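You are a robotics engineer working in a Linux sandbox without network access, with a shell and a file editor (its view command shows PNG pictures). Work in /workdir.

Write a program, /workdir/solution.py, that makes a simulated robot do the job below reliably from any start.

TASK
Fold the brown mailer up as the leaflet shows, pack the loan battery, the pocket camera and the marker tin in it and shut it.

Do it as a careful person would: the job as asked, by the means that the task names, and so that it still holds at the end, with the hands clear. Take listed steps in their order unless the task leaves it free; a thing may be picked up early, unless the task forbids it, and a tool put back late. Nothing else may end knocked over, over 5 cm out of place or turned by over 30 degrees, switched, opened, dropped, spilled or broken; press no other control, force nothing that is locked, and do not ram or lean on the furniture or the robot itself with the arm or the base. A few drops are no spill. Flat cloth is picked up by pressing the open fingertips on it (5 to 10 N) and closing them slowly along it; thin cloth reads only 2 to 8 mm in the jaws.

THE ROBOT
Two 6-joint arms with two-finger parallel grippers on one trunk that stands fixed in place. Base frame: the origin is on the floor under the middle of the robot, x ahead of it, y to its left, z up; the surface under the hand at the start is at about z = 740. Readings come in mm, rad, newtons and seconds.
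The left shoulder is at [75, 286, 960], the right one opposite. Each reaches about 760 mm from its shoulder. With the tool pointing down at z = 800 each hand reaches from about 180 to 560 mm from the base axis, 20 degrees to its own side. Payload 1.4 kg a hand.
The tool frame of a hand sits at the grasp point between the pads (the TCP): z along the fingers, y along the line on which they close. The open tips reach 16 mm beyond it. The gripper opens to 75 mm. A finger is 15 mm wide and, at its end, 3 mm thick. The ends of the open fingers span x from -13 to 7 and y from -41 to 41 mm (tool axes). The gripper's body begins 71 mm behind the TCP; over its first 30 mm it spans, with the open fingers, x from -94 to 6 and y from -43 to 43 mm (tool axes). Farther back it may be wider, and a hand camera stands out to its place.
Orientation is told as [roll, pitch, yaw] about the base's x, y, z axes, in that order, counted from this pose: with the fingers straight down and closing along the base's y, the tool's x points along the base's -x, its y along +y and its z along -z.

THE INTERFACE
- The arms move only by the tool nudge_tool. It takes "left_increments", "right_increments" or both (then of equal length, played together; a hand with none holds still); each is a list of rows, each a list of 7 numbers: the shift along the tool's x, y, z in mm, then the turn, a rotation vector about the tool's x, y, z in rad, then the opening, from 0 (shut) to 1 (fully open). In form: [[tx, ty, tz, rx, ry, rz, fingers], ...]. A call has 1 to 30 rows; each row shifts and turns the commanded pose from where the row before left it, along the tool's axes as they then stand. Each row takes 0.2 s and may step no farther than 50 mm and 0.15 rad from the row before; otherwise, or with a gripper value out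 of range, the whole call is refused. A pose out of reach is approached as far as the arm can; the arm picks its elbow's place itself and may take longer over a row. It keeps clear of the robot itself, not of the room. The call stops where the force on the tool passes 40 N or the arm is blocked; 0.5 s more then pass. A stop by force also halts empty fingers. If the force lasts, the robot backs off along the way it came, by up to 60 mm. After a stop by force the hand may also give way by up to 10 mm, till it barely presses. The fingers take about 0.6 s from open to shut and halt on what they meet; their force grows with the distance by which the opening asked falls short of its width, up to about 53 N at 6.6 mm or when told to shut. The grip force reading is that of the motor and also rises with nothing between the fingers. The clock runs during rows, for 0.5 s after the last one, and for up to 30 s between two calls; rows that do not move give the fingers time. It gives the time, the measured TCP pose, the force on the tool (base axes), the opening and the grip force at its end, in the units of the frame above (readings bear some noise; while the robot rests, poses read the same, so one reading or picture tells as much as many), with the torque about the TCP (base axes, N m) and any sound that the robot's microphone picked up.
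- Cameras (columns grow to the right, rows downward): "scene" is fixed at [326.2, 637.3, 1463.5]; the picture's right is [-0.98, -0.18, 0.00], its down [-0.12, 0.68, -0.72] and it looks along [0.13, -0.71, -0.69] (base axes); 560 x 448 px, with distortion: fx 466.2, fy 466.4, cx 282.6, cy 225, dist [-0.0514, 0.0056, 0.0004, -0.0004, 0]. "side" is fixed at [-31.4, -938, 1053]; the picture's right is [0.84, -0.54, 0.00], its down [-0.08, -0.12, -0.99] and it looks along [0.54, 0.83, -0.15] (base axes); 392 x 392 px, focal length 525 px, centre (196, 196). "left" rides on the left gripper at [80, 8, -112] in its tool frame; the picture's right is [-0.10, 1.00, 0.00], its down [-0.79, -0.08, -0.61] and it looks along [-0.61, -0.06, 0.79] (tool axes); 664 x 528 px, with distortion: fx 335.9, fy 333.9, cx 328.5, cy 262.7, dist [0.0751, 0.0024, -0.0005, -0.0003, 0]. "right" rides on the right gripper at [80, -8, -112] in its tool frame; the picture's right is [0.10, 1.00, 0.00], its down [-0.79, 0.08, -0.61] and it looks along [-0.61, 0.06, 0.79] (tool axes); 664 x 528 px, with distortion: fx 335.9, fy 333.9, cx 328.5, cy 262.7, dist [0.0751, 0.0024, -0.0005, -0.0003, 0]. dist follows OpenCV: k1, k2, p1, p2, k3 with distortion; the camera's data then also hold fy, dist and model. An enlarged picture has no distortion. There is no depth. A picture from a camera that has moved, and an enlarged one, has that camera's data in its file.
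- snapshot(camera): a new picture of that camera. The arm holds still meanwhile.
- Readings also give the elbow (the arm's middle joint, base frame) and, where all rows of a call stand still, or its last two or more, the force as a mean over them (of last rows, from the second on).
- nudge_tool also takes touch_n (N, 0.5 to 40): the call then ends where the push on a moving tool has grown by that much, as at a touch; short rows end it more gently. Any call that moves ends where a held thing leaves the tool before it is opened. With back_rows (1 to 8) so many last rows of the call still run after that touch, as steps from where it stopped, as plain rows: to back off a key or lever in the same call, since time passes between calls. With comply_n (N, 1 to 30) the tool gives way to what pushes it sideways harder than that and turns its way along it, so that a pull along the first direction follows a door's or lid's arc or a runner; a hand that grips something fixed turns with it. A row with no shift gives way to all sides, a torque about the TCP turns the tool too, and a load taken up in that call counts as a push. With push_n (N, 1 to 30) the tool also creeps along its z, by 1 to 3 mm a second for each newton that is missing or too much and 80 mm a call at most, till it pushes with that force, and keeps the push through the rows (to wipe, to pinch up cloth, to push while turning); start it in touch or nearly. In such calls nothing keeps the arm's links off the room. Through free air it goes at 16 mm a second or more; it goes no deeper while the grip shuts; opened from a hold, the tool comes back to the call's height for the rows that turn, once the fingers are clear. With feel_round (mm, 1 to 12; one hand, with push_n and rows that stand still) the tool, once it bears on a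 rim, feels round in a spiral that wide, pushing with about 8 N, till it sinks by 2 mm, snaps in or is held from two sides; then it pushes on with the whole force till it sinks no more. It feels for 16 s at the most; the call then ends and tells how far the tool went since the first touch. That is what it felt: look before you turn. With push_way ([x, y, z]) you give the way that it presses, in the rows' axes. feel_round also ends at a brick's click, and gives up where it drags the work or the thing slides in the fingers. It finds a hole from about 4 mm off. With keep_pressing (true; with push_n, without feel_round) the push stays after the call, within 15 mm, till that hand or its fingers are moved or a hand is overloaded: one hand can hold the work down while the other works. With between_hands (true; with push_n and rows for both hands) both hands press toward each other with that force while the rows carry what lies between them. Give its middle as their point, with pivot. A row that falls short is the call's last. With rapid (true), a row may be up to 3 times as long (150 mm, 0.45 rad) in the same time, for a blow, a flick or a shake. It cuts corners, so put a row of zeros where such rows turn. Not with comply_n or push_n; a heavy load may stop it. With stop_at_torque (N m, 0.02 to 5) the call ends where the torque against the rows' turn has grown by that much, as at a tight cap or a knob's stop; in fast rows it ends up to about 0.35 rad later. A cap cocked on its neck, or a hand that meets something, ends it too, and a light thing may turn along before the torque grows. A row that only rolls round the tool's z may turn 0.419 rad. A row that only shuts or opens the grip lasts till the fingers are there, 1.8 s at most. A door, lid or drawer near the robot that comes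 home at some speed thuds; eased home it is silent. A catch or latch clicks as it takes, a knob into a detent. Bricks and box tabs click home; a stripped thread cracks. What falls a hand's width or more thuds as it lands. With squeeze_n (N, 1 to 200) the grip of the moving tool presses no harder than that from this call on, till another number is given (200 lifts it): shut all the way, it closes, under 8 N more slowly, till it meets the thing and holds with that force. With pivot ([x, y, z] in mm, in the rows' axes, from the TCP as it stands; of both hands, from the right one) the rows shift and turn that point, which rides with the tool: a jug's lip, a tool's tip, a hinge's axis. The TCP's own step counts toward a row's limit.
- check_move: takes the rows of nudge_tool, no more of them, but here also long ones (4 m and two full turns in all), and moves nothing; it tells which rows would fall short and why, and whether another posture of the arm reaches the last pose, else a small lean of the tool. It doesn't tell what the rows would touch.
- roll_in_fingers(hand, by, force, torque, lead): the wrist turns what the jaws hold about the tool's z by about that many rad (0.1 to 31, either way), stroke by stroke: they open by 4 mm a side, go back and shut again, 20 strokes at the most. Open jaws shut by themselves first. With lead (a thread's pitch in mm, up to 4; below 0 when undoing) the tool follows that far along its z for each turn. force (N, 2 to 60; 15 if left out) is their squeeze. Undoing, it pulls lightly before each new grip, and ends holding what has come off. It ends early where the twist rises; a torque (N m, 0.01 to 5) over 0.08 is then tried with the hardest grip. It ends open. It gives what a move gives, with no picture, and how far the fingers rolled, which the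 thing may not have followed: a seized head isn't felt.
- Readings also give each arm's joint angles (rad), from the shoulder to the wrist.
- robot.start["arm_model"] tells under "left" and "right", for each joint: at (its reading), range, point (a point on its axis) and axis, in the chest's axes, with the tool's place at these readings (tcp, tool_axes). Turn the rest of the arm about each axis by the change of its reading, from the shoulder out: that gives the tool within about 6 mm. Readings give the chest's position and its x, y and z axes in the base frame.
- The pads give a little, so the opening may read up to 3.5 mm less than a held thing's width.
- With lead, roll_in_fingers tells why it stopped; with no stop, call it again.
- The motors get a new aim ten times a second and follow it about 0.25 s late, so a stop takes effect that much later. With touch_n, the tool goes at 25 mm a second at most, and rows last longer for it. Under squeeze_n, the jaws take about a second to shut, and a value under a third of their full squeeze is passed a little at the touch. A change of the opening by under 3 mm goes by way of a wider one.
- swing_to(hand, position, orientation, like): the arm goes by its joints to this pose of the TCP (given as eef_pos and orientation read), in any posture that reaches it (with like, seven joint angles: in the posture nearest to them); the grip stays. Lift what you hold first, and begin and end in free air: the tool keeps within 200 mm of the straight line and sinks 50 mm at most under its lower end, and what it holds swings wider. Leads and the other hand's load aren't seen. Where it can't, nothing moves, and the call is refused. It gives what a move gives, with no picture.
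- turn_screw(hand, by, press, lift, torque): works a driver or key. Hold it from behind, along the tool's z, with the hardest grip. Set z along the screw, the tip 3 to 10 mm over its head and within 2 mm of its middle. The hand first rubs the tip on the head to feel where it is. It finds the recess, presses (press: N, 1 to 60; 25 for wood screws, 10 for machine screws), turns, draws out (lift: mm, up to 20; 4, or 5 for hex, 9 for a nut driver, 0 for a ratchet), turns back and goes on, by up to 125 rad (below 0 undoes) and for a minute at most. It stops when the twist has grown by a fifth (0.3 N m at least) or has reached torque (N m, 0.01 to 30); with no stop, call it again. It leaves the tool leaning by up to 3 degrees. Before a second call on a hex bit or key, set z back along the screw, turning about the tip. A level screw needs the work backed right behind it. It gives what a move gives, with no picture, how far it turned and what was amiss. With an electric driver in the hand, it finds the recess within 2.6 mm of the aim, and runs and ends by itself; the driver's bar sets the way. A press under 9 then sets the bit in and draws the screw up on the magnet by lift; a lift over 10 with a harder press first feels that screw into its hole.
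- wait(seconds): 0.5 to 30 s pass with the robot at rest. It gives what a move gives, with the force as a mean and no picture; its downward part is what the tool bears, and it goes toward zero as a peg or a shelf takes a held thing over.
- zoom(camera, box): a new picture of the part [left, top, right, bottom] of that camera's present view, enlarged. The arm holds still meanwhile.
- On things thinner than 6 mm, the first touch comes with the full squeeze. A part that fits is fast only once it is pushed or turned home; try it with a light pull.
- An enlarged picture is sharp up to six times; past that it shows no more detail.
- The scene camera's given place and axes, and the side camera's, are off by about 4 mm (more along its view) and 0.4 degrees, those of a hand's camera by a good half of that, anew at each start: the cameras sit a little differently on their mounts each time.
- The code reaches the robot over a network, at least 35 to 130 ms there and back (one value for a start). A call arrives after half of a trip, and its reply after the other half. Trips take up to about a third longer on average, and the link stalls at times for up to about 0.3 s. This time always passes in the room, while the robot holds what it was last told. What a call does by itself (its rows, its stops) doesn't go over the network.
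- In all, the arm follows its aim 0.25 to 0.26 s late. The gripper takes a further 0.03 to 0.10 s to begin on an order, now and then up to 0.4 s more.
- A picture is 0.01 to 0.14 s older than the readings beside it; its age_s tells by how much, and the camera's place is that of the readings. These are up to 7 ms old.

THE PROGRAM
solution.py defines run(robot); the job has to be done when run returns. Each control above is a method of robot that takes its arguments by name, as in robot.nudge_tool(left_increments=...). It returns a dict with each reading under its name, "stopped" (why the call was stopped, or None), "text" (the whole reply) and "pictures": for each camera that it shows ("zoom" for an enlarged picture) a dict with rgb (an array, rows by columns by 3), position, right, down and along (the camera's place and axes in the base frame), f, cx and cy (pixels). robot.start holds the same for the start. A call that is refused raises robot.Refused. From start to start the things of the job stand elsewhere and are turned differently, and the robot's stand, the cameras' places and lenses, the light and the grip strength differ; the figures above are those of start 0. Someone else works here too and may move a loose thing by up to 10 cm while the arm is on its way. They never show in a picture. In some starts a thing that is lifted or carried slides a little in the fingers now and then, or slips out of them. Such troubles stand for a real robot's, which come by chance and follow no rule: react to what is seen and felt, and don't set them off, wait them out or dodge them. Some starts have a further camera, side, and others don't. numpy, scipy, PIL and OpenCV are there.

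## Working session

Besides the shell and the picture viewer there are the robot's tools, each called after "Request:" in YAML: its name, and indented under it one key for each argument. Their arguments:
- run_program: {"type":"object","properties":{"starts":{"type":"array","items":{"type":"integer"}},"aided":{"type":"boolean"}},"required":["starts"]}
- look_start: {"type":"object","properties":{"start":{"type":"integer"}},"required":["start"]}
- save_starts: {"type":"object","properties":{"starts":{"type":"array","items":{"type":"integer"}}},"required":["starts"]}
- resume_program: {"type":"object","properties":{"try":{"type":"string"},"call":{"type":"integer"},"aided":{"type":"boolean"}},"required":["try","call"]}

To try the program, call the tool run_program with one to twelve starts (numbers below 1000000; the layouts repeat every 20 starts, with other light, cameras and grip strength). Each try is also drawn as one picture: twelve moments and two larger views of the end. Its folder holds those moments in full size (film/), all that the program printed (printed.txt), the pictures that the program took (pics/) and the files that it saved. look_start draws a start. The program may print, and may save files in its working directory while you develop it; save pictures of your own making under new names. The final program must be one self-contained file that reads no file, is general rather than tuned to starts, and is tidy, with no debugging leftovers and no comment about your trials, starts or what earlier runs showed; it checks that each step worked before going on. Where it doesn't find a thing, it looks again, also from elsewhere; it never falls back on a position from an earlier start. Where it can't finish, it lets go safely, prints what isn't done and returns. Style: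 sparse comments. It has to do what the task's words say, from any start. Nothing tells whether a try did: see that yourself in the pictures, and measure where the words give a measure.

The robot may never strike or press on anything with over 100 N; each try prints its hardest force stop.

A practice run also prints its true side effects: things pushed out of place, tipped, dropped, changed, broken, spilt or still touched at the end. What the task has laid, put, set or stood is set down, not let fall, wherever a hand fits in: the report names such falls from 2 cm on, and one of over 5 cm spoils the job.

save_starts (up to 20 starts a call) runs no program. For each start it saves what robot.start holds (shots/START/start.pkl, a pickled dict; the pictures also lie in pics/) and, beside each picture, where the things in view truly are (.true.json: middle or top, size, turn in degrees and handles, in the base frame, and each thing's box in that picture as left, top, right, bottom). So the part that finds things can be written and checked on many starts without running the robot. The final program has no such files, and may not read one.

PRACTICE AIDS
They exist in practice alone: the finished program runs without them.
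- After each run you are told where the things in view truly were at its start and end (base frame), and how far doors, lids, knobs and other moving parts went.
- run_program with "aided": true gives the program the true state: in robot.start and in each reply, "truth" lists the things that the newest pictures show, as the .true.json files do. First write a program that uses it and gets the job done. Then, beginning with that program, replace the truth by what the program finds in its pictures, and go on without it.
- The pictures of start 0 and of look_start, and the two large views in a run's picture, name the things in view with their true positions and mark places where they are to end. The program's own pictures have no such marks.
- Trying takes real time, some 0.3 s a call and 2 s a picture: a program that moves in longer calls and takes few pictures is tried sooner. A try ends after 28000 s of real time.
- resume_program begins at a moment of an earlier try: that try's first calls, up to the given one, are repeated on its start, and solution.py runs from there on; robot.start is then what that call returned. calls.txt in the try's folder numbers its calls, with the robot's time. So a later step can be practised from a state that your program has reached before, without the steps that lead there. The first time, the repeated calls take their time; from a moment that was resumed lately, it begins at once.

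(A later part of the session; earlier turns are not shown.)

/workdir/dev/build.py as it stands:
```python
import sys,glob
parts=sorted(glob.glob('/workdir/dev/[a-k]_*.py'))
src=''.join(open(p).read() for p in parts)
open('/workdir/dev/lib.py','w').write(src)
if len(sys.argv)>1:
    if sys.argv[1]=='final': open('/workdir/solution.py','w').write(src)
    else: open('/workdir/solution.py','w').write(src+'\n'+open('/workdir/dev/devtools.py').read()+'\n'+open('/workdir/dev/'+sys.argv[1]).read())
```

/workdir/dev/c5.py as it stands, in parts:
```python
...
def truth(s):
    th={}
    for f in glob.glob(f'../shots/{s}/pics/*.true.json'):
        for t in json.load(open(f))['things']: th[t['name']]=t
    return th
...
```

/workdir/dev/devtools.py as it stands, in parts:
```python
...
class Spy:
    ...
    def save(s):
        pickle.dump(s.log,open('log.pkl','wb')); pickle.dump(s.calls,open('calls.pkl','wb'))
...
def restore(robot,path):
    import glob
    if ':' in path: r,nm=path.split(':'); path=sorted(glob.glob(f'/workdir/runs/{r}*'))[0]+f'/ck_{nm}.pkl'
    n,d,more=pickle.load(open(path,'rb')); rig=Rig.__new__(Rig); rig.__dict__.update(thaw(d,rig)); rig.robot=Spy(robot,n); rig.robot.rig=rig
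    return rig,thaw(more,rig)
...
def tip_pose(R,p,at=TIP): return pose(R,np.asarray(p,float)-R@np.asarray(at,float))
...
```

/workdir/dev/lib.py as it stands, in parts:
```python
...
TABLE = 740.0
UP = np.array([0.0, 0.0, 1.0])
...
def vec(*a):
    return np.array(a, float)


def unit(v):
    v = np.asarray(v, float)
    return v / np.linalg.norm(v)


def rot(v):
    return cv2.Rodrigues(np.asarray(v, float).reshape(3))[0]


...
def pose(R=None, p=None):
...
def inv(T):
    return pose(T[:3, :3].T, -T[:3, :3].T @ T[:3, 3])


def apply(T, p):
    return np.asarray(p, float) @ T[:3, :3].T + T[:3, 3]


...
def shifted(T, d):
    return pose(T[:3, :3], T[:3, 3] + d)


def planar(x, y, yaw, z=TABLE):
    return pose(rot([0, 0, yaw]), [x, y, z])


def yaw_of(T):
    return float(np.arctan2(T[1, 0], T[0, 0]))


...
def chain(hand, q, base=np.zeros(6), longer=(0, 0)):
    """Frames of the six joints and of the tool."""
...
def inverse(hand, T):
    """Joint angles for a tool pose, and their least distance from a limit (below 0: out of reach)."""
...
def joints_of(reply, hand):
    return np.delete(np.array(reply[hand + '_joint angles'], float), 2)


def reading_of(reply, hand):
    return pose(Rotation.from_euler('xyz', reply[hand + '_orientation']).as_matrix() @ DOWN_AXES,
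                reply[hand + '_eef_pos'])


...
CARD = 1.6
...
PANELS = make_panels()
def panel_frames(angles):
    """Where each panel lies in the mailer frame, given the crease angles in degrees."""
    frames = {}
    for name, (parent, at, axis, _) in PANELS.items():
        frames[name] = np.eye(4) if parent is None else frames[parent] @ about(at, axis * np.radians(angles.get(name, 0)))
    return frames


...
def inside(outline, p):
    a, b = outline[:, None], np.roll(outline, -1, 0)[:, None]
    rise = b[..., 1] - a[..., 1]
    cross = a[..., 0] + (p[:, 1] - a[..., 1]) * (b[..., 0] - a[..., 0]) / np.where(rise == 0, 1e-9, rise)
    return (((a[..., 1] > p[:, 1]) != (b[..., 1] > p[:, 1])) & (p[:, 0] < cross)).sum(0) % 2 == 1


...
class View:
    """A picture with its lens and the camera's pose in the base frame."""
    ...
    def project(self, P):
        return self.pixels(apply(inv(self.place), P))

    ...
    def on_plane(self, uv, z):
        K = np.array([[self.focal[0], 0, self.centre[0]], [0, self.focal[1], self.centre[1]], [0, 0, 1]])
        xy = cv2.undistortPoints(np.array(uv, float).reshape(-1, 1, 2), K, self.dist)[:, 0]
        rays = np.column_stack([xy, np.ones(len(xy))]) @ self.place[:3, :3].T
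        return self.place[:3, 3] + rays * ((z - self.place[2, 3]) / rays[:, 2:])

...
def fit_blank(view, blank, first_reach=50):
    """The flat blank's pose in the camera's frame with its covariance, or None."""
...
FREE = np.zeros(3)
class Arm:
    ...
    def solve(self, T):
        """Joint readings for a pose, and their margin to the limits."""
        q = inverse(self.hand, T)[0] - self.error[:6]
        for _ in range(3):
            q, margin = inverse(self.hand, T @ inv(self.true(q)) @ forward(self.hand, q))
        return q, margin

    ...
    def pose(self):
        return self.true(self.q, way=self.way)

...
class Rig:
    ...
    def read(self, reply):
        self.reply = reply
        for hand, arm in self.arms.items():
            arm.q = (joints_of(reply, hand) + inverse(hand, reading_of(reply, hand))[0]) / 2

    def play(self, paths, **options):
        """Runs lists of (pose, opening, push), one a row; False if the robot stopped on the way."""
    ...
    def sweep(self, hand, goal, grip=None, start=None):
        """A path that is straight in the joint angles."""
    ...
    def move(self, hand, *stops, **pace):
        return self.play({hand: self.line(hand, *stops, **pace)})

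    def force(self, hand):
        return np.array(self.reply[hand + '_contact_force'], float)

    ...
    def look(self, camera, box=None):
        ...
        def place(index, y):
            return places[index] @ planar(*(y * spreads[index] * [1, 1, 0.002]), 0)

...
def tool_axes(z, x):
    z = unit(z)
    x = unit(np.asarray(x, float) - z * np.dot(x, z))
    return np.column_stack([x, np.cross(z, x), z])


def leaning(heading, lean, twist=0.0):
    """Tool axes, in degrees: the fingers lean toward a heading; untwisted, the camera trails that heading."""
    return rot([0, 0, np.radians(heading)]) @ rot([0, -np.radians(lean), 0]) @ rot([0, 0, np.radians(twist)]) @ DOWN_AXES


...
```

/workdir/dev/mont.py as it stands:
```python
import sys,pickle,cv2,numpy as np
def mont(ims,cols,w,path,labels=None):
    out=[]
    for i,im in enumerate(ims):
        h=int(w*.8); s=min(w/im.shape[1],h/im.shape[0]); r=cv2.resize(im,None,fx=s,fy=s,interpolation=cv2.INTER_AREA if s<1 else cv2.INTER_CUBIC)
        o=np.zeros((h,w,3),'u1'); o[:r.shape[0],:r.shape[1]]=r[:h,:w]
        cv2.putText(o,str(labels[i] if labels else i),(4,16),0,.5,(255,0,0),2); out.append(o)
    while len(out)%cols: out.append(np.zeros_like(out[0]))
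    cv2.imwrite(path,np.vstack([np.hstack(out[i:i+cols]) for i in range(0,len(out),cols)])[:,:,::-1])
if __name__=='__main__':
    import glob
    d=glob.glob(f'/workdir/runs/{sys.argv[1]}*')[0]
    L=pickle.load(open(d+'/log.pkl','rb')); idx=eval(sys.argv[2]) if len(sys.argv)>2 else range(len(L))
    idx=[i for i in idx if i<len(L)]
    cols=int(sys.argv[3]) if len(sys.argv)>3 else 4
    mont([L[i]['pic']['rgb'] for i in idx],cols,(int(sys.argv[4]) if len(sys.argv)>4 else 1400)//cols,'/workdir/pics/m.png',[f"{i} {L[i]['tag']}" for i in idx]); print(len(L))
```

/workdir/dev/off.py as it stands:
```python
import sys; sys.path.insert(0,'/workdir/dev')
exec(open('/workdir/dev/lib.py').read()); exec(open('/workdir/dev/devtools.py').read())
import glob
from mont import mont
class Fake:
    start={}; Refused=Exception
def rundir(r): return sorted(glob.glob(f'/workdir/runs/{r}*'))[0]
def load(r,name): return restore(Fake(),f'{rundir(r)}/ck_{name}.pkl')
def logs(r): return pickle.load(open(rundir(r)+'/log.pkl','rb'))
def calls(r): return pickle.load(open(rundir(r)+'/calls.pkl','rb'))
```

View /workdir/pics/m.png

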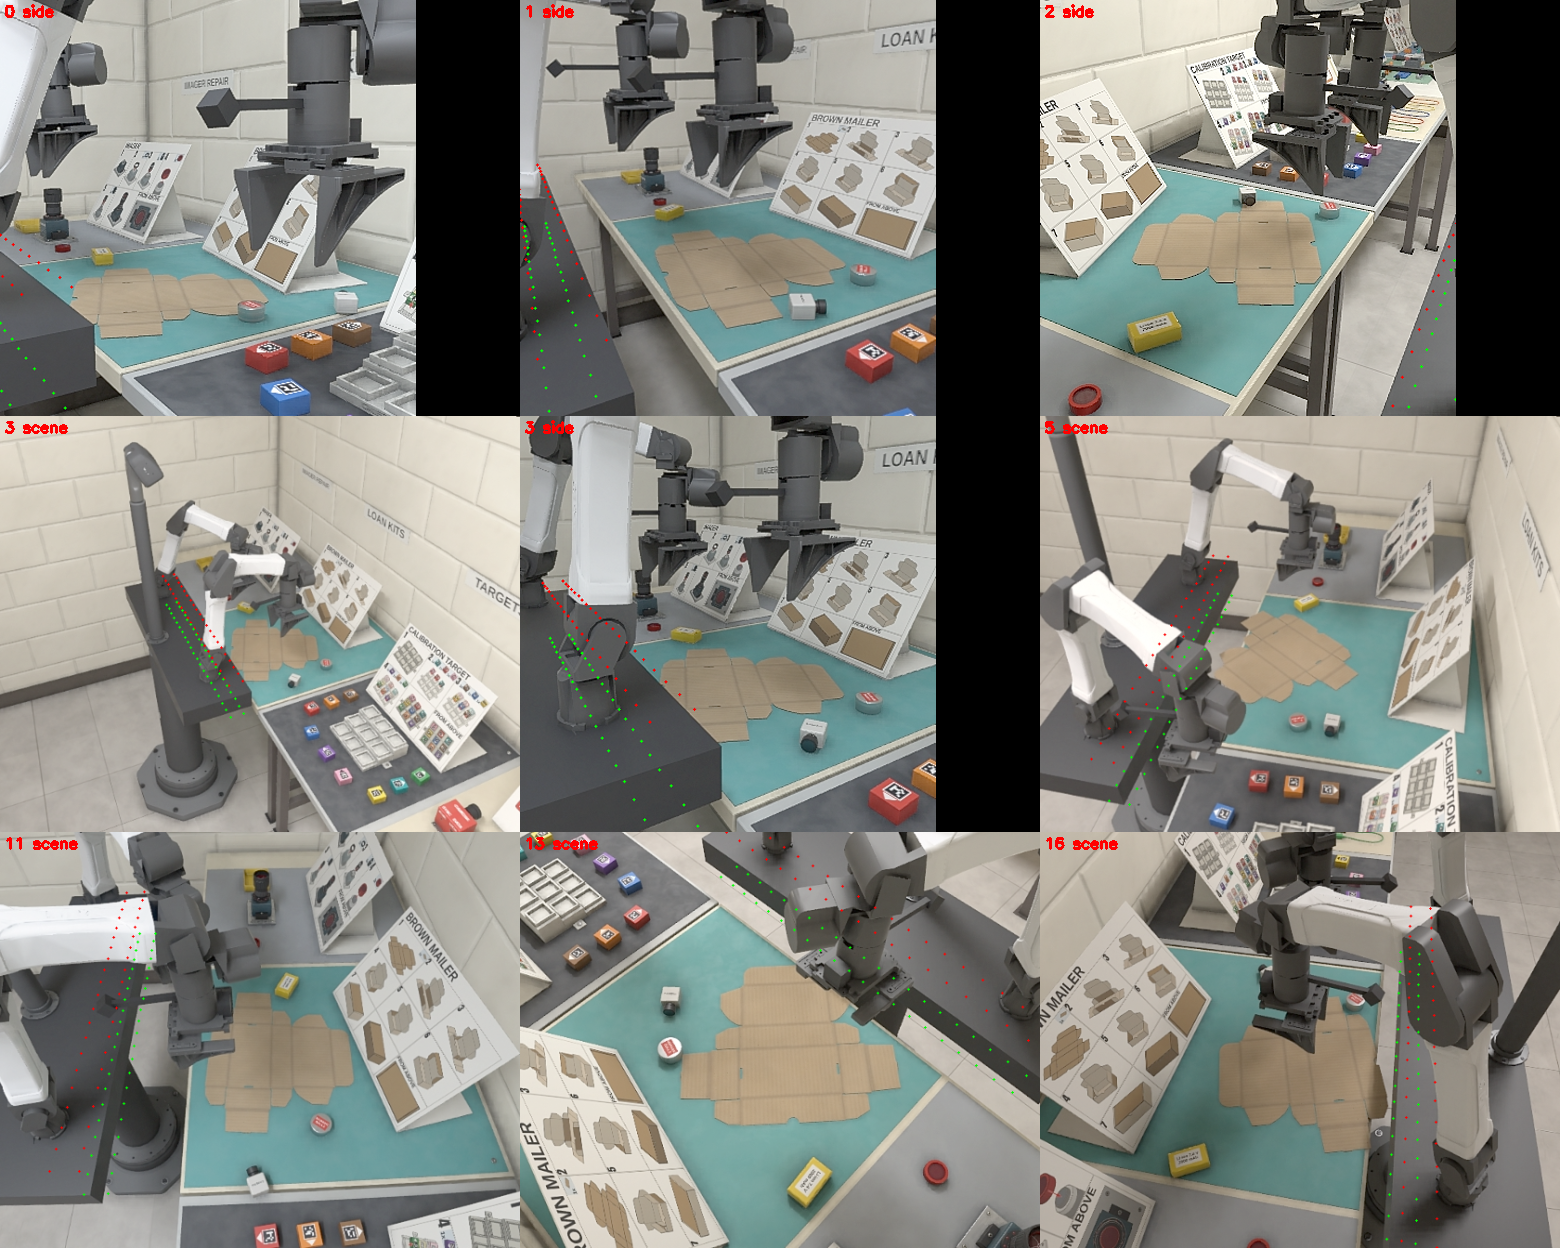

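```bash
cd /workdir; cat > /tmp/a.py <<'EOF'
exec(open('/workdir/dev/off.py').read())
def V(s,c): return View(pickle.load(open(f'/workdir/shots/{s}/start.pkl','rb'))['pictures'][c])
def tri(obs):
    f=least_squares(lambda p:np.concatenate([V(s,c).project(p)-np.array(uv)*V(s,c).rgb.shape[0]/416 for s,c,uv in obs]),[170,-400,850.]); print(f.x,f.fun)
tri([(3,'side',(201,327)),(0,'side',(95,320)),(3,'scene',(250,269)),(11,'scene',(93,363))])
tri([(3,'side',(201,379)),(0,'side',(95,378)),(3,'scene',(250,289)),(11,'scene',(102,371))])
for s,c,uv in ((5,'scene',(198,145)),(5,'scene',(85,365)),(13,'scene',(183,0))):
  for z in (840,860,880): print(s,z,V(s,c).on_plane([np.array(uv)*448/416],z))
EOF
python3 /tmp/a.py
```

```text
[ 165.1 -427.8  860.6] [-0.4 -0.3  2.1 -0.6  0.3  7.1 -2.  -3. ]
[ 161.7 -431.2  800.2] [-1.3 -0.3  1.9  0.3 -0.   0.7 -1.1 -0.6]
5 840 [[162.2 458.9 840. ]]
5 860 [[172.5 427.9 860. ]]
5 880 [[182.8 397.  880. ]]
5 840 [[ 164.9 -406.3  840. ]]
5 860 [[ 175.2 -418.4  860. ]]
5 880 [[ 185.5 -430.5  880. ]]
13 840 [[ 147.4 -449.3  840. ]]
13 860 [[ 162.4 -428.   860. ]]
13 880 [[ 177.4 -406.6  880. ]]
```

```bash
cd /workdir; cat > /tmp/a.py <<'EOF'
exec(open('/workdir/dev/off.py').read())
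ims=[]
def pic(st,c,hand,k=4):
    p=st['pictures'][c]; v=View(p); T=reading_of(st,hand); q=joints_of(st,hand); F=chain(hand,q)
    im=cv2.resize(np.uint8(255*(p['rgb']/255.)**.6),None,fx=k,fy=k,interpolation=cv2.INTER_CUBIC)
    def L(pts,col):
        uv=np.int32((v.project(np.array(pts,float))+.5)*k); cv2.polylines(im,[uv],False,col,1)
    for z in (-71,-101): L(apply(T,[[6,43,z],[6,-43,z],[-94,-43,z],[-94,43,z],[6,43,z]]),(255,0,0))
    for s in (1,-1):
        L(apply(T,[[6,37.5*s,-71],[6,37.5*s,15.6],[-6,37.5*s,15.6],[-94,37.5*s,-71]]),(0,255,0))
        L(apply(T,[[6,40*s,15.6],[6,45.2*s,-10],[6,57.5*s,-40],[6,62*s,-71]]),(255,255,0))
    a=np.linspace(0,6.3,30)
    for z in (-101,-166,-200): L(apply(T,np.c_[-44+29*np.cos(a),29*np.sin(a),z+0*a]),(0,255,255))
    L([f[:3,3] for f in F[:5]],(255,0,255))
    uv=(v.project(apply(T,[-30,0,-130]))*k).astype(int); r=int(210*v.focal[0]*k/np.linalg.norm(T[:3,3]-v.place[:3,3]))
    return im[max(0,uv[1]-r):uv[1]+r,max(0,uv[0]-r):uv[0]+r]
for s,c,h in ((0,'side','right'),(0,'side','left'),(2,'side','left'),(3,'side','right'),(16,'scene','left'),(11,'scene','right')):
    ims.append(pic(pickle.load(open(f'/workdir/shots/{s}/start.pkl','rb')),c,h))
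mont(ims,3,600,'/workdir/pics/m.png')
EOF
python3 /tmp/a.py
```

```text
(no output)
```

View /workdir/pics/m.png

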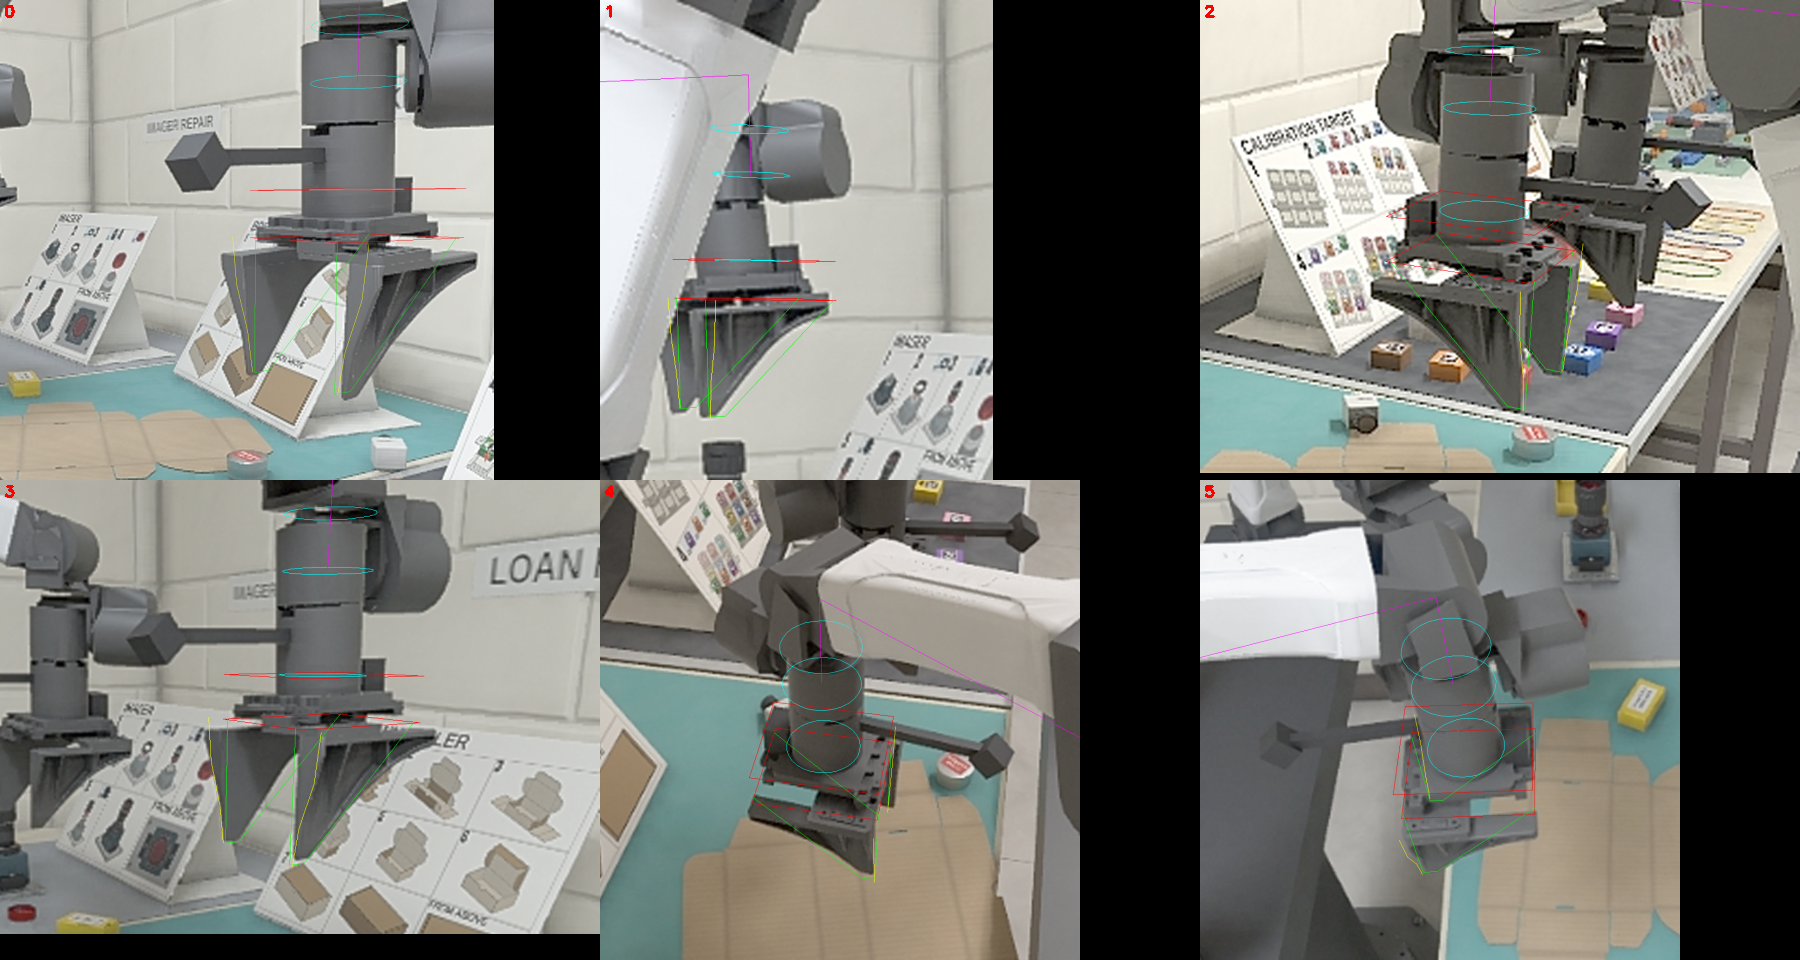

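```bash
cd /workdir/dev; cat > geo.py <<'EOF'
from scipy.spatial import ConvexHull, cKDTree
def _hull(P,step):
    P=np.array(P,float); h=ConvexHull(P); out=[P[h.vertices]]
    for s in h.simplices:
        a,b,c=P[s]; n=int(max(np.linalg.norm(a-b),np.linalg.norm(a-c),np.linalg.norm(b-c))/step*1.5)+1
        out.append([a+(b-a)*i/n+(c-a)*j/n for i in range(n+1) for j in range(n+1-i)])
    S=np.vstack(out); _,i=np.unique(np.round(S/step),axis=0,return_index=True)
    return P,h.simplices,np.vstack([P[h.vertices],S[i]])
def _box(x,y,z): return [(a,b,c) for a in x for b in y for c in z]
def _cyl(a,b,r):
    a,b=np.array(a,float),np.array(b,float); R=tool_axes(b-a,[.3,.5,.8]); t=np.arange(10)*np.pi/5
    ring=np.c_[np.cos(t),np.sin(t),0*t]@R.T*r; return np.vstack([a+ring,b+ring])
_S=[(15.6,-6,2.4),(12,-10,3.8),(-10,-32,7.7),(-40,-62,20),(-58,-90,30),(-68,-90,30)]
FING=[_hull(_box((a[1],6),(0,a[2]),(a[0],))+_box((b[1],6),(0,b[2]),(b[0],)),st) for a,b,st in zip(_S,_S[1:],(2,4,6,8,10))]
TOOLP={'body':_hull(_box((-94,6),(-43,43),(-71,-86)),10),'body2':_hull(_box((-85,-10),(-30,30),(-86,-105)),12),'motor':_hull(_cyl((-44,0,-86),(-44,0,-200),30),12),
 'stick':_hull(_box((-20,80),(-8,8),(-115,-126)),10),'cam':_hull(_box((68,106),(-24,24),(-102,-138)),10)}
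LINKS={(3,'j5'):_hull(_cyl((30,0,-74),(92,0,-74),32),14),(3,'j4'):_hull(_cyl((0,-40,0),(0,40,0),34),14),(3,'l4'):_hull(_box((0,50),(-28,28),(-70,10)),14),
 (2,'fore'):_hull(_cyl((0,0,55),(245,0,60),38),18),(1,'upper'):_hull(_cyl((0,0,0),(0,0,280),45),22)}
def bodies(hand,T,grip):
    q,m=inverse(hand,T); F=chain(hand,q); out=[]
    for s in (1,-1):
        M=T@pose(np.diag([1.,s,1]),[0,s*37.5*grip,0])
        out+=[('finger' if i>1 else 'tip',M,h) for i,h in enumerate(FING)]
    out+=[(k,T,h) for k,h in TOOLP.items()]+[(k,F[i],h) for (i,k),h in LINKS.items()]
    return out,m
def cloud(hand,T,grip):
    b,m=bodies(hand,T,grip)
    return np.vstack([apply(M,h[2]) for _,M,h in b]),np.concatenate([[k]*len(h[2]) for k,_,h in b]),m
def panel_dist(P,outline):
    a=outline; d=np.roll(outline,-1,0)-a
    t=np.clip(((P[:,None,:2]-a)*d).sum(2)/(d*d).sum(1),0,1); e=np.linalg.norm(P[:,None,:2]-a-t[...,None]*d,axis=2).min(1)
    return np.hypot(np.where(inside(outline,P),0,e),P[:,2]-CARD/2)-CARD/2
def clear(hands,B=None,ang={},edge=None,lim=12):
    """hands: {hand:(T,grip)} -> text of near things"""
    C={h:cloud(h,*x) for h,x in hands.items()}; out={}
    for h,(P,k,m) in C.items():
        out[h[0]+':reach']=(m*100,'')
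        nt=k!='tip'; i=P[nt,2].argmin(); out[h[0]+':table']=(P[nt,2][i]-TABLE,k[nt][i])
        nu=k!='upper'; d=np.linalg.norm(np.maximum(np.abs(P[nu]-[0,0,830])-[165,430,30],0),axis=1); out[h[0]+':shelf']=(d.min(),k[nu][d.argmin()])
        if edge is not None:
            d=((edge+440+(P[:,2]-TABLE)*.45)-P[:,0])*.9; out[h[0]+':leaflet']=(d.min(),k[d.argmin()])
        if B is not None:
            near=P[:,2]<TABLE+260; Q=apply(inv(B),P[near])
            for n,F in panel_frames(ang).items():
                L=apply(inv(F),Q); ok=abs(L[:,2])<lim+2
                if ok.any(): d=panel_dist(L[ok],PANELS[n][3]); out[h[0]+':'+n]=(d.min(),k[near][ok][d.argmin()])
    if len(C)==2:
        (P,k,_),(Q,l,_)=C.values(); d,j=cKDTree(P).query(Q,distance_upper_bound=60); i=d.argmin()
        if d[i]<60: out['arms']=(d[i]-3,k[j[i]]+'/'+l[i])
    return {n:x for n,x in out.items() if x[0]<lim}
def ctext(c): return ' '.join(f'{n}={d:.0f}({k})' for n,(d,k) in c.items())
def draw(hands,B=None,ang={},eye=(-1,.6,.9),at=None,size=420,span=520,label=''):
    R=tool_axes(-np.array(eye,float),np.cross(-np.array(eye,float),UP)); at=B[:3,3]+[0,0,70] if at is None else at; faces=[]
    def add(P,col):
        n=np.cross(P[1]-P[0],P[2]-P[0]); n/=np.linalg.norm(n)+1e-9; Q=(P-at)@R
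        faces.append((Q,np.array(col)*(.55+.45*abs(n@unit([.3,.5,.8])))))
    for h,(T,g) in hands.items():
        for k,M,(P,S,_) in bodies(h,T,g)[0]:
            P=apply(M,P)
            for s in S: add(P[s],(120,120,200) if h=='left' else (200,110,110))
    polys=[]
    if B is not None:
        for n,F in panel_frames(ang).items():
            o=PANELS[n][3]; P=apply(B@F,np.c_[o,0*o[:,0]+.8]); add(P[[0,len(P)//3,2*len(P)//3]+[]],(215,175,120)); faces[-1]=((P-at)@R,faces[-1][1]); polys.append(len(faces)-1)
    im=np.full((size,size,3),(90,140,135),'u1'); zb=np.full((size,size),1e9); yy,xx=np.mgrid[:size,:size]
    for i,(Q,col) in enumerate(faces):
        uv=Q[:,:2]*size/span+size/2; lo=np.clip(uv.min(0).astype(int),0,size); hi=np.clip(uv.max(0).astype(int)+2,0,size)
        if (hi<=lo).any(): continue
        m=np.zeros((hi[1]-lo[1],hi[0]-lo[0]),'u1'); pts=np.int32(uv-lo); cv2.fillPoly(m,[pts],1)
        if i in polys: cv2.polylines(m,[pts],True,2)
        c=np.linalg.lstsq(np.c_[uv,np.ones(len(uv))],Q[:,2],rcond=None)[0]; sl=np.s_[lo[1]:hi[1],lo[0]:hi[0]]
        z=np.clip(c[0]*xx[sl]+c[1]*yy[sl]+c[2],Q[:,2].min(),Q[:,2].max())-(m==2); ok=(m>0)&(z<zb[sl]); zb[sl][ok]=z[ok]; im[sl][ok]=col; im[sl][ok&(m==2)]=(60,40,20)
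    cv2.putText(im,label,(4,14),0,.45,(255,255,0),1); return im
def sheet(ims,cols,path='/workdir/pics/m.png'):
    ims=list(ims)
    while len(ims)%cols: ims.append(np.zeros_like(ims[0]))
    cv2.imwrite(path,np.vstack([np.hstack(ims[i:i+cols]) for i in range(0,len(ims),cols)])[:,:,::-1])
EOF
echo "exec(open('/workdir/dev/geo.py').read())" >> off.py
cat > /tmp/a.py <<'EOF'
exec(open('/workdir/dev/off.py').read())
rig,m=load('007','cal'); B=m['B']; u=B[:3,0]; v=B[:3,1]
ims=[]
for hd,ln,tw,pu,pv in ((60,35,0,45,0),(70,40,-20,45,0),(80,40,0,45,0),(90,40,-20,40,0)):
  H=tip_pose(leaning(hd,ln,tw),apply(B,[pu,pv,CARD]),[-5,0,15.6])
  for sign in (1,-1):
    L=tip_pose(tool_axes(-UP,u*sign),apply(B,[-50,-103,0])); hs={'right':(H,.7),'left':(L,0)}
    print(hd,sign,ctext(clear(hs,B,lim=40)),inverse('right',H)); ims.append(draw(hs,B))
sheet(ims[:4],4)
EOF
time python3 /tmp/a.py
```

```text
60 1 r:table=16(finger) r:base=-1(tip) r:front=17(tip) r:back=21(tip) r:front ear+=36(finger) r:back ear+=33(finger) r:outer+=26(tip) r:inner+=33(cam) l:reach=29() l:table=26(finger) l:front=-1(tip) l:front ear-=25(tip) arms=23(finger/cam) (array([ 0.6,  0.6,  2.2, -0.2,  1.3, -0.4]), np.float64(0.877821852096127))
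60 -1 r:table=16(finger) r:base=-1(tip) r:front=17(tip) r:back=21(tip) r:front ear+=36(finger) r:back ear+=33(finger) r:outer+=26(tip) r:inner+=33(cam) l:table=26(finger) l:front=-1(tip) l:front ear-=37(tip) arms=2(finger/body) (array([ 0.6,  0.6,  2.2, -0.2,  1.3, -0.4]), np.float64(0.877821852096127))
70 1 r:table=7(finger) r:base=-1(tip) r:front=19(tip) r:back=20(tip) r:back ear+=25(finger) r:outer+=16(finger) r:inner+=18(cam) l:reach=29() l:table=26(finger) l:front=-1(tip) l:front ear-=25(tip) arms=40(finger/cam) (array([ 0.5,  0.6,  2.2, -0.2,  1.1, -0.2]), np.float64(0.8869971019825376))
70 -1 r:table=7(finger) r:base=-1(tip) r:front=19(tip) r:back=20(tip) r:back ear+=25(finger) r:outer+=16(finger) r:inner+=18(cam) l:table=26(finger) l:front=-1(tip) l:front ear-=37(tip) arms=9(body/j5) (array([ 0.5,  0.6,  2.2, -0.2,  1.1, -0.2]), np.float64(0.8869971019825376))
80 1 r:table=14(finger) r:base=-1(tip) r:front=21(tip) r:back=16(tip) r:front ear+=31(finger) r:back ear+=33(finger) r:outer+=23(finger) r:inner+=19(cam) l:reach=29() l:table=26(finger) l:front=-1(tip) l:front ear-=25(tip) arms=20(finger/cam) (array([ 0.5,  0.6,  2.1, -0.1,  1. , -0.8]), np.float64(0.9280953023633058))
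80 -1 r:table=14(finger) r:base=-1(tip) r:front=21(tip) r:back=16(tip) r:front ear+=31(finger) r:back ear+=33(finger) r:outer+=23(finger) r:inner+=19(cam) l:table=26(finger) l:front=-1(tip) l:front ear-=37(tip) arms=3(finger/body) (array([ 0.5,  0.6,  2.1, -0.1,  1. , -0.8]), np.float64(0.9280953023633058))
90 1 r:table=7(finger) r:base=-1(tip) r:front=21(tip) r:back=13(finger) r:back ear+=28(finger) r:outer+=30(finger) r:inner+=18(cam) l:reach=29() l:table=26(finger) l:front=-1(tip) l:front ear-=25(tip) (array([ 0.5,  0.7,  1.9,  0.1,  1. , -0.6]), np.float64(0.926218732471379))
90 -1 r:table=7(finger) r:base=-1(tip) r:front=21(tip) r:back=13(finger) r:back ear+=28(finger) r:outer+=30(finger) r:inner+=18(cam) l:table=26(finger) l:front=-1(tip) l:front ear-=37(tip) arms=7(body/j5) (array([ 0.5,  0.7,  1.9,  0.1,  1. , -0.6]), np.float64(0.926218732471379))
real	0m1.234s
user	0m1.348s
sys	0m0.056s
```

View /workdir/pics/m.png

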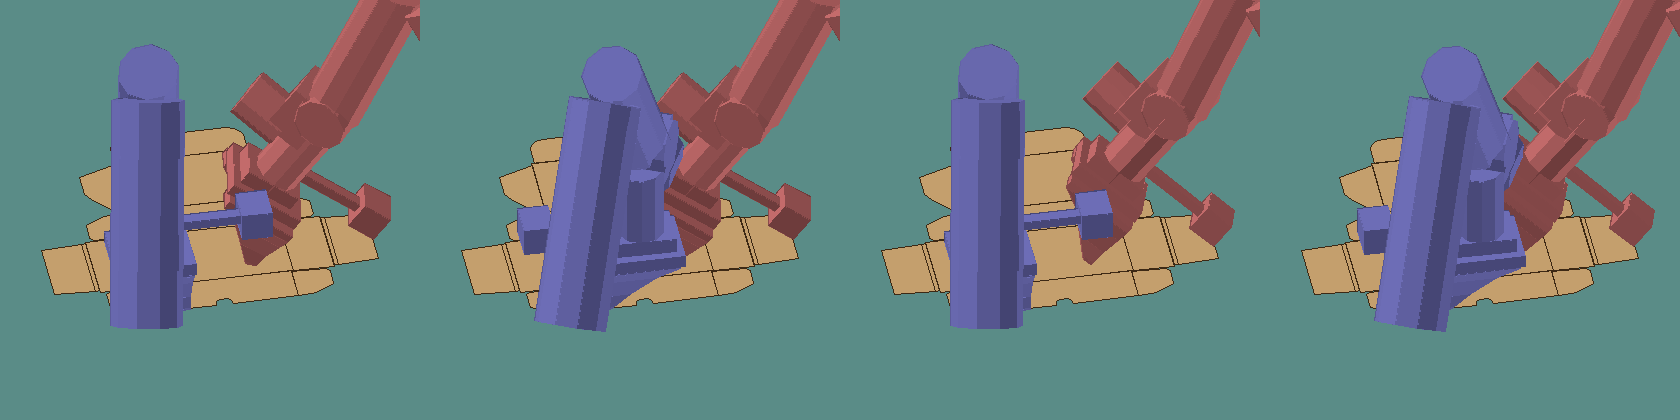

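```bash
cd /workdir/dev; cat > x3.py <<'EOF'
def run(robot):
    rig,m=restore(robot,'007:cal'); spy=rig.robot; B=m['B']
    try:
        u=B[:3,0]; v=B[:3,1]
        H=tip_pose(leaning(70,35),apply(B,[60,0,CARD]),[5,0,15.6]); print(rig['right'].solve(H))
        rig.play({'right':rig.sweep('right',shifted(H,[0,0,40]),0.9)})
        rig.move('right',H,vec(0,0,-14),step=10)
        print('hold',apply(inv(B),apply(rig['right'].pose,[5,0,15.6])),rig.force('right')@B[:3,:3])
        first=True
        def trial(face,tilt,lean,keep,step,down=1,push=2.5,top=10,uu=-55,sign=1):
            nonlocal first,B
            R=rot(u*np.radians(tilt))@rot(v*np.radians(-lean))@tool_axes(-UP,u*sign)
            g=0 if face=='o' else 1
            at=vec(-5*np.sign(R[2,0]) if lean else 0,(2.4 if face=='o' else -37.5)*np.sign(R[:,1]@v),15.6)
            def P(vv,z): return tip_pose(R,apply(B,[uu,vv,z]),at)
            def A(a,r): return P(-51-r*np.cos(np.radians(a)),r*np.sin(np.radians(a)))
            def rep(t,look=True): 
                if look: rig.robot.tag=str(t); rig.look('left')
                print(' |',t,apply(inv(B),apply(rig['left'].pose,at))[1:],(rig.force('left')@B[:3,:3])[1:],spy.truth['brown mailer front wall']['now'] if look else '',end='')
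            print('\n',face,tilt,lean,keep,step,end='')
            if first: rig.play({'left':rig.sweep('left',P(-108,50),g)})
            else: rig.move('left',(shifted(rig['left'].target,[0,0,15]),FREE),(P(-108,50),g))
            first=False
            vw=rig.look('left'); s=fit_blank(vw,B,12)
            if s is not None:
                N=vw.place@s[0]; N=planar(N[0,3],N[1,3],yaw_of(N)); B=N
            print(' a0',spy.truth['brown mailer front wall']['now'],end='')
            rig.move('left',P(-107,12),P(-107,0),-down*UP,(P(-103,0),v*push-down*UP),step=8); rep('e',False)
            rig.move('left',v*keep-down*UP*.5,(A(top,51.7),keep*v),step=step); rep('up')
            return A,rep,P
        for args in (('o',0,0,1,3),('o',0,0,1,20),('o',0,0,2.5,20),('o',-5,0,1.5,20),('o',6,0,1,20),('o',0,15,1.5,20),('o',0,-10,1.5,20),
                     ('i',10,0,1,20),('i',10,0,2.5,3),('i',20,0,1.5,20),('i',5,0,1.5,20),('i',10,15,1.5,20),('i',10,-10,1.5,20)):
            A,rep,P=trial(*args)
            rig.move('left',(A(5,60),FREE),step=8); rep('rel')
            if spy.truth['brown mailer front wall']['now']>.3:
                rig.move('left',P(-110,20),P(-93,20),P(-93,1),-3*UP,FREE,step=10)
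    finally: spy.save()
EOF
python3 build.py x3.py
```

```text
(no output)
```

Request:
resume_program:
  try: "007_start7"
  call: 28
  aided: true

```text
start 7: the program ran to its end; ended at 133 s after 96 calls; force stops 0; side effects: kit box is still touched; picture: runs/013_start7/film.png
truly, at the start (base frame, mm): brown mailer middle [395.0, -2.0, 741.0], turned -111.0 degrees; loan battery middle [515.0, 233.0, 753.0], turned 94.0 degrees; brown mailer inside top [398.0, -3.0, 742.0], turned -111.0 degrees; pocket camera middle [550.0, -244.0, 754.0], turned 24.0 degrees; marker tin middle [474.0, -214.0, 752.0], turned -76.0 degrees; marker block middle [359.0, -495.0, 752.0], turned 82.0 degrees; brown mailer front wall middle [323.0, 26.0, 741.0], turned to 0.0 degrees (shut 90.0, open 0.0); brown mailer left front ear middle [366.0, 133.0, 741.0], turned to -0.0 degrees (shut 90.0, open 0.0); marker block middle [359.0, -595.0, 752.0], turned 6.0 degrees; brown mailer right front ear middle [283.0, -82.0, 741.0], turned to -0.0 degrees (shut 90.0, open 0.0); marker block middle [414.0, -395.0, 752.0], turned 96.0 degrees; brown mailer left outer wall middle [439.0, 112.0, 741.0], turned to -0.0 degrees (shut 90.0, open 0.0); brown mailer left wall top middle [449.0, 138.0, 741.0], turned to -0.0 degrees (shut 90.0, open 0.0); brown mailer left inner wall middle [459.0, 164.0, 741.0], turned to 0.0 degrees (shut 90.0, open 0.0); marker block middle [359.0, -695.0, 752.0], turned -6.0 degrees; brown mailer right outer wall middle [350.0, -115.0, 741.0], turned to -0.0 degrees (shut 90.0, open 0.0)
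truly, at the end (base frame, mm): brown mailer middle [398.0, -2.0, 741.0], turned -113.0 degrees; loan battery middle [515.0, 233.0, 753.0], turned 94.0 degrees; brown mailer inside top [402.0, -4.0, 742.0], turned -113.0 degrees; pocket camera middle [550.0, -244.0, 754.0], turned 24.0 degrees; marker tin middle [474.0, -214.0, 752.0], turned -76.0 degrees; brown mailer right outer wall middle [351.0, -115.0, 741.0], turned to 0.1 degrees (shut 90.0, open 0.0); brown mailer left front ear middle [373.0, 133.0, 741.0], turned to 0.1 degrees (shut 90.0, open 0.0); brown mailer front wall middle [327.0, 27.0, 741.0], turned to 0.1 degrees (shut 90.0, open 0.0); brown mailer right wall top middle [341.0, -141.0, 741.0], turned to -0.0 degrees (shut 90.0, open 0.0); brown mailer right front ear middle [284.0, -80.0, 741.0], turned to 0.1 degrees (shut 90.0, open 0.0); brown mailer right back ear middle [424.0, -138.0, 741.0], turned to 0.0 degrees (shut 90.0, open 0.0); brown mailer left outer wall middle [445.0, 110.0, 741.0], turned to 0.2 degrees (shut 90.0, open 0.0); brown mailer back wall middle [469.0, -32.0, 741.0], turned to 0.0 degrees (shut 90.0, open 0.0); brown mailer right inner wall middle [330.0, -167.0, 741.0], turned to -0.0 degrees (shut 90.0, open 0.0); brown mailer left wall top middle [456.0, 137.0, 741.0], turned to -0.0 degrees (shut 90.0, open 0.0); brown mailer left inner wall middle [466.0, 162.0, 741.0], turned to -0.0 degrees (shut 90.0, open 0.0)
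truly, parts that move: brown mailer front wall turns from 90 (shut) to 0 (open) degrees: 0 at the start, 0 to 6.8 on the way, 0.1 at the end; brown mailer left front ear turns from 90 (shut) to 0 (open) degrees: -0 at the start, -0 to 0.1 on the way, 0.1 at the end; brown mailer right front ear turns from 90 (shut) to 0 (open) degrees: -0 at the start, -0 to 0.1 on the way, 0.1 at the end; brown mailer left outer wall turns from 90 (shut) to 0 (open) degrees: -0 at the start, -0 to 0.2 on the way, 0.2 at the end; brown mailer left wall top turns from 90 (shut) to 0 (open) degrees: -0 at the start, -0 to -0 on the way, -0 at the end; brown mailer left inner wall turns from 90 (shut) to 0 (open) degrees: 0 at the start, 0 to 0 on the way, -0 at the end; brown mailer right outer wall turns from 90 (shut) to 0 (open) degrees: -0 at the start, -0 to 0.2 on the way, 0.1 at the end; brown mailer right inner wall turns from 90 (shut) to 0 (open) degrees: 0 at the start, 0 to 0 on the way, -0 at the end
(array([ 0.5,  0.6,  2.1,  0. ,  1.2, -0.6]), np.float64(0.9344187854226429))
hold [63.7  1.5  2.2] [ 3.7  0.5 17.6]

 o 0 0 1 3 a0 0.0 | e [-100.3    0.6] [-4.1  1.8]  | up [-92.4  11.2] [-0.2 -0.6] 1.2 | rel [-111.2    4. ] [-1.4  0.2] 1.2
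 o 0 0 1 20 a0 0.0 | e [-98.9   1.2] [-1.7  2.8]  | up [-94.2   9.9] [ 1.1 -1.3] 0.6 | rel [-110.2    4.2] [-0.4 -0.5] 0.6
 o 0 0 2.5 20 a0 0.0 | e [-99.8   0.2] [-3.8  2.3]  | up [-99.6   7.1] [-1.6 -2.1] 6.8 | rel [-113.3    5.5] [ 1.4 -0.5] 0.3
 o -5 0 1.5 20 a0 0.3 | e [-99.2  -0.2] [-4.   1.4]  | up [-95.2   9.8] [-0.5  0.1] 1.3 | rel [-111.4    3.5] [ 0.  -0.9] 1.3
 o 6 0 1 20 a0 0.0 | e [-85.1   6.6] [-0.5 -0.9]  | up [-93.7  11.9] [-0.4 -0.8] 0.0 | rel [-110.7    4.9] [ 1.1 -0.2] 0.0
 o 0 15 1.5 20 a0 0.0 | e [-99.1   0.9] [-3.7  0.8]  | up [-94.1  11.3] [ 0.9 -0.6] 0.0 | rel [-111.1    5.2] [-0.1  0.4] 0.0
 o 0 -10 1.5 20 a0 0.0 | e [-99.    1.2] [-4.   3.6]  | up [-91.3  11.4] [0.6 0.1] 0.0 | rel [-109.8    5. ] [0.7 0.4] 0.0
 i 10 0 1 20 a0 0.0 | e [-101.9    1. ] [-2.1 -0.6]  | up [-95.1  10.1] [ 0.2 -0.9] 0.0 | rel [-111.6    4. ] [ 1. -1.] 0.0
 i 10 0 2.5 3 a0 0.0 | e [-103.7    0.2] [-3.   0.7]  | up [-84.  14.] [ 0.8 -1. ] 0.0 | rel [-111.3    3. ] [-0.3  0.1] 0.0
 i 20 0 1.5 20 a0 0.0 | e [-85.5   5.7] [ 1.1 -0.3]  | up [-88.1  13.2] [ 0.2 -0.3] 0.0 | rel [-110.2    2.8] [-1.2 -0.1] 0.0
 i 5 0 1.5 20 a0 0.0 | e [-100.7    0.1] [-2.1  0.8]  | up [-94.2   9.7] [-0.2 -0.8] 0.0 | rel [-111.     3.5] [ 1.  -0.7] 0.0
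 i 10 15 1.5 20 a0 0.0 | e [-104.5    0.5] [-3.4  0.5]  | up [-94.8  10.9] [ 1.5 -0.9] 0.0 | rel [-111.6    4.9] [ 1.6 -0.8] 0.0
 i 10 -10 1.5 20 a0 0.0 | e [-101.5    0.4] [-3.7  1. ]  | up [-90.3   9.8] [0.2 0.2] 0.1 | rel [-110.5    3.9] [ 2.3 -1.1] 0.1
```

```bash
cd /workdir/dev; python3 - <<'EOF'
s=open('x3.py').read()
a=s.index("            rig.move('left',P(-107,12)"); b=s.index("    finally")
s=s[:a]+'''            rig.move('left',P(-106,12),P(-106,0),-down*UP,step=8); rep('d',False)
            rig.move('left',(P(-101,0),v*push-down*UP),step=3); rep('e')
            if step:
                rig.move('left',v*keep-down*UP*.4,(A(top,50),keep*v),step=step); rep('up')
                spy.wait(seconds=3); rep('w')
            else:
                rig.move('left',v*keep-1*UP); rep('k')
                for z in (1,2.5,4,7): rig.move('left',(P(-101,z),v*keep)); rep(z)
            return A,rep,P
        for args in (('o',0,0,3,0,3,5.5),('o',0,0,5,0,3,6.5),('i',8,0,3,0,3,5.5),('i',8,0,5,0,3,6.5),
                     ('o',0,0,3,20,3,5.5),('o',0,0,5,20,3,6.5),('o',-4,0,4,20,3,6),('i',8,0,3,20,3,5.5),('i',8,0,5,20,3,6.5),('i',3,0,4,20,3,6)):
            A,rep,P=trial(*args)
            rig.move('left',FREE,shifted(rig['left'].target,-v*10),step=12); rep('rel')
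            if spy.truth['brown mailer front wall']['now']>.3:
                rig.move('left',P(-110,20),P(-93,20),P(-93,1),-3*UP,FREE,step=10)
'''+s[b:]
s=s.replace("print(' |',t,apply(inv(B),apply(rig['left'].pose,at))[1:],(rig.force('left')@B[:3,:3])[1:],spy.truth['brown mailer front wall']['now'] if look else '',end='')",
"p=apply(inv(B),apply(rig['left'].pose,at)); print(f' |{t} {p[1]+102.7:.1f},{p[2]:.1f}','c%.1f'%(spy.truth['brown mailer front wall']['now']*.9) if look else '',end='')")
open('x3.py','w').write(s)
EOF
python3 build.py x3.py
```

```text
(no output)
```

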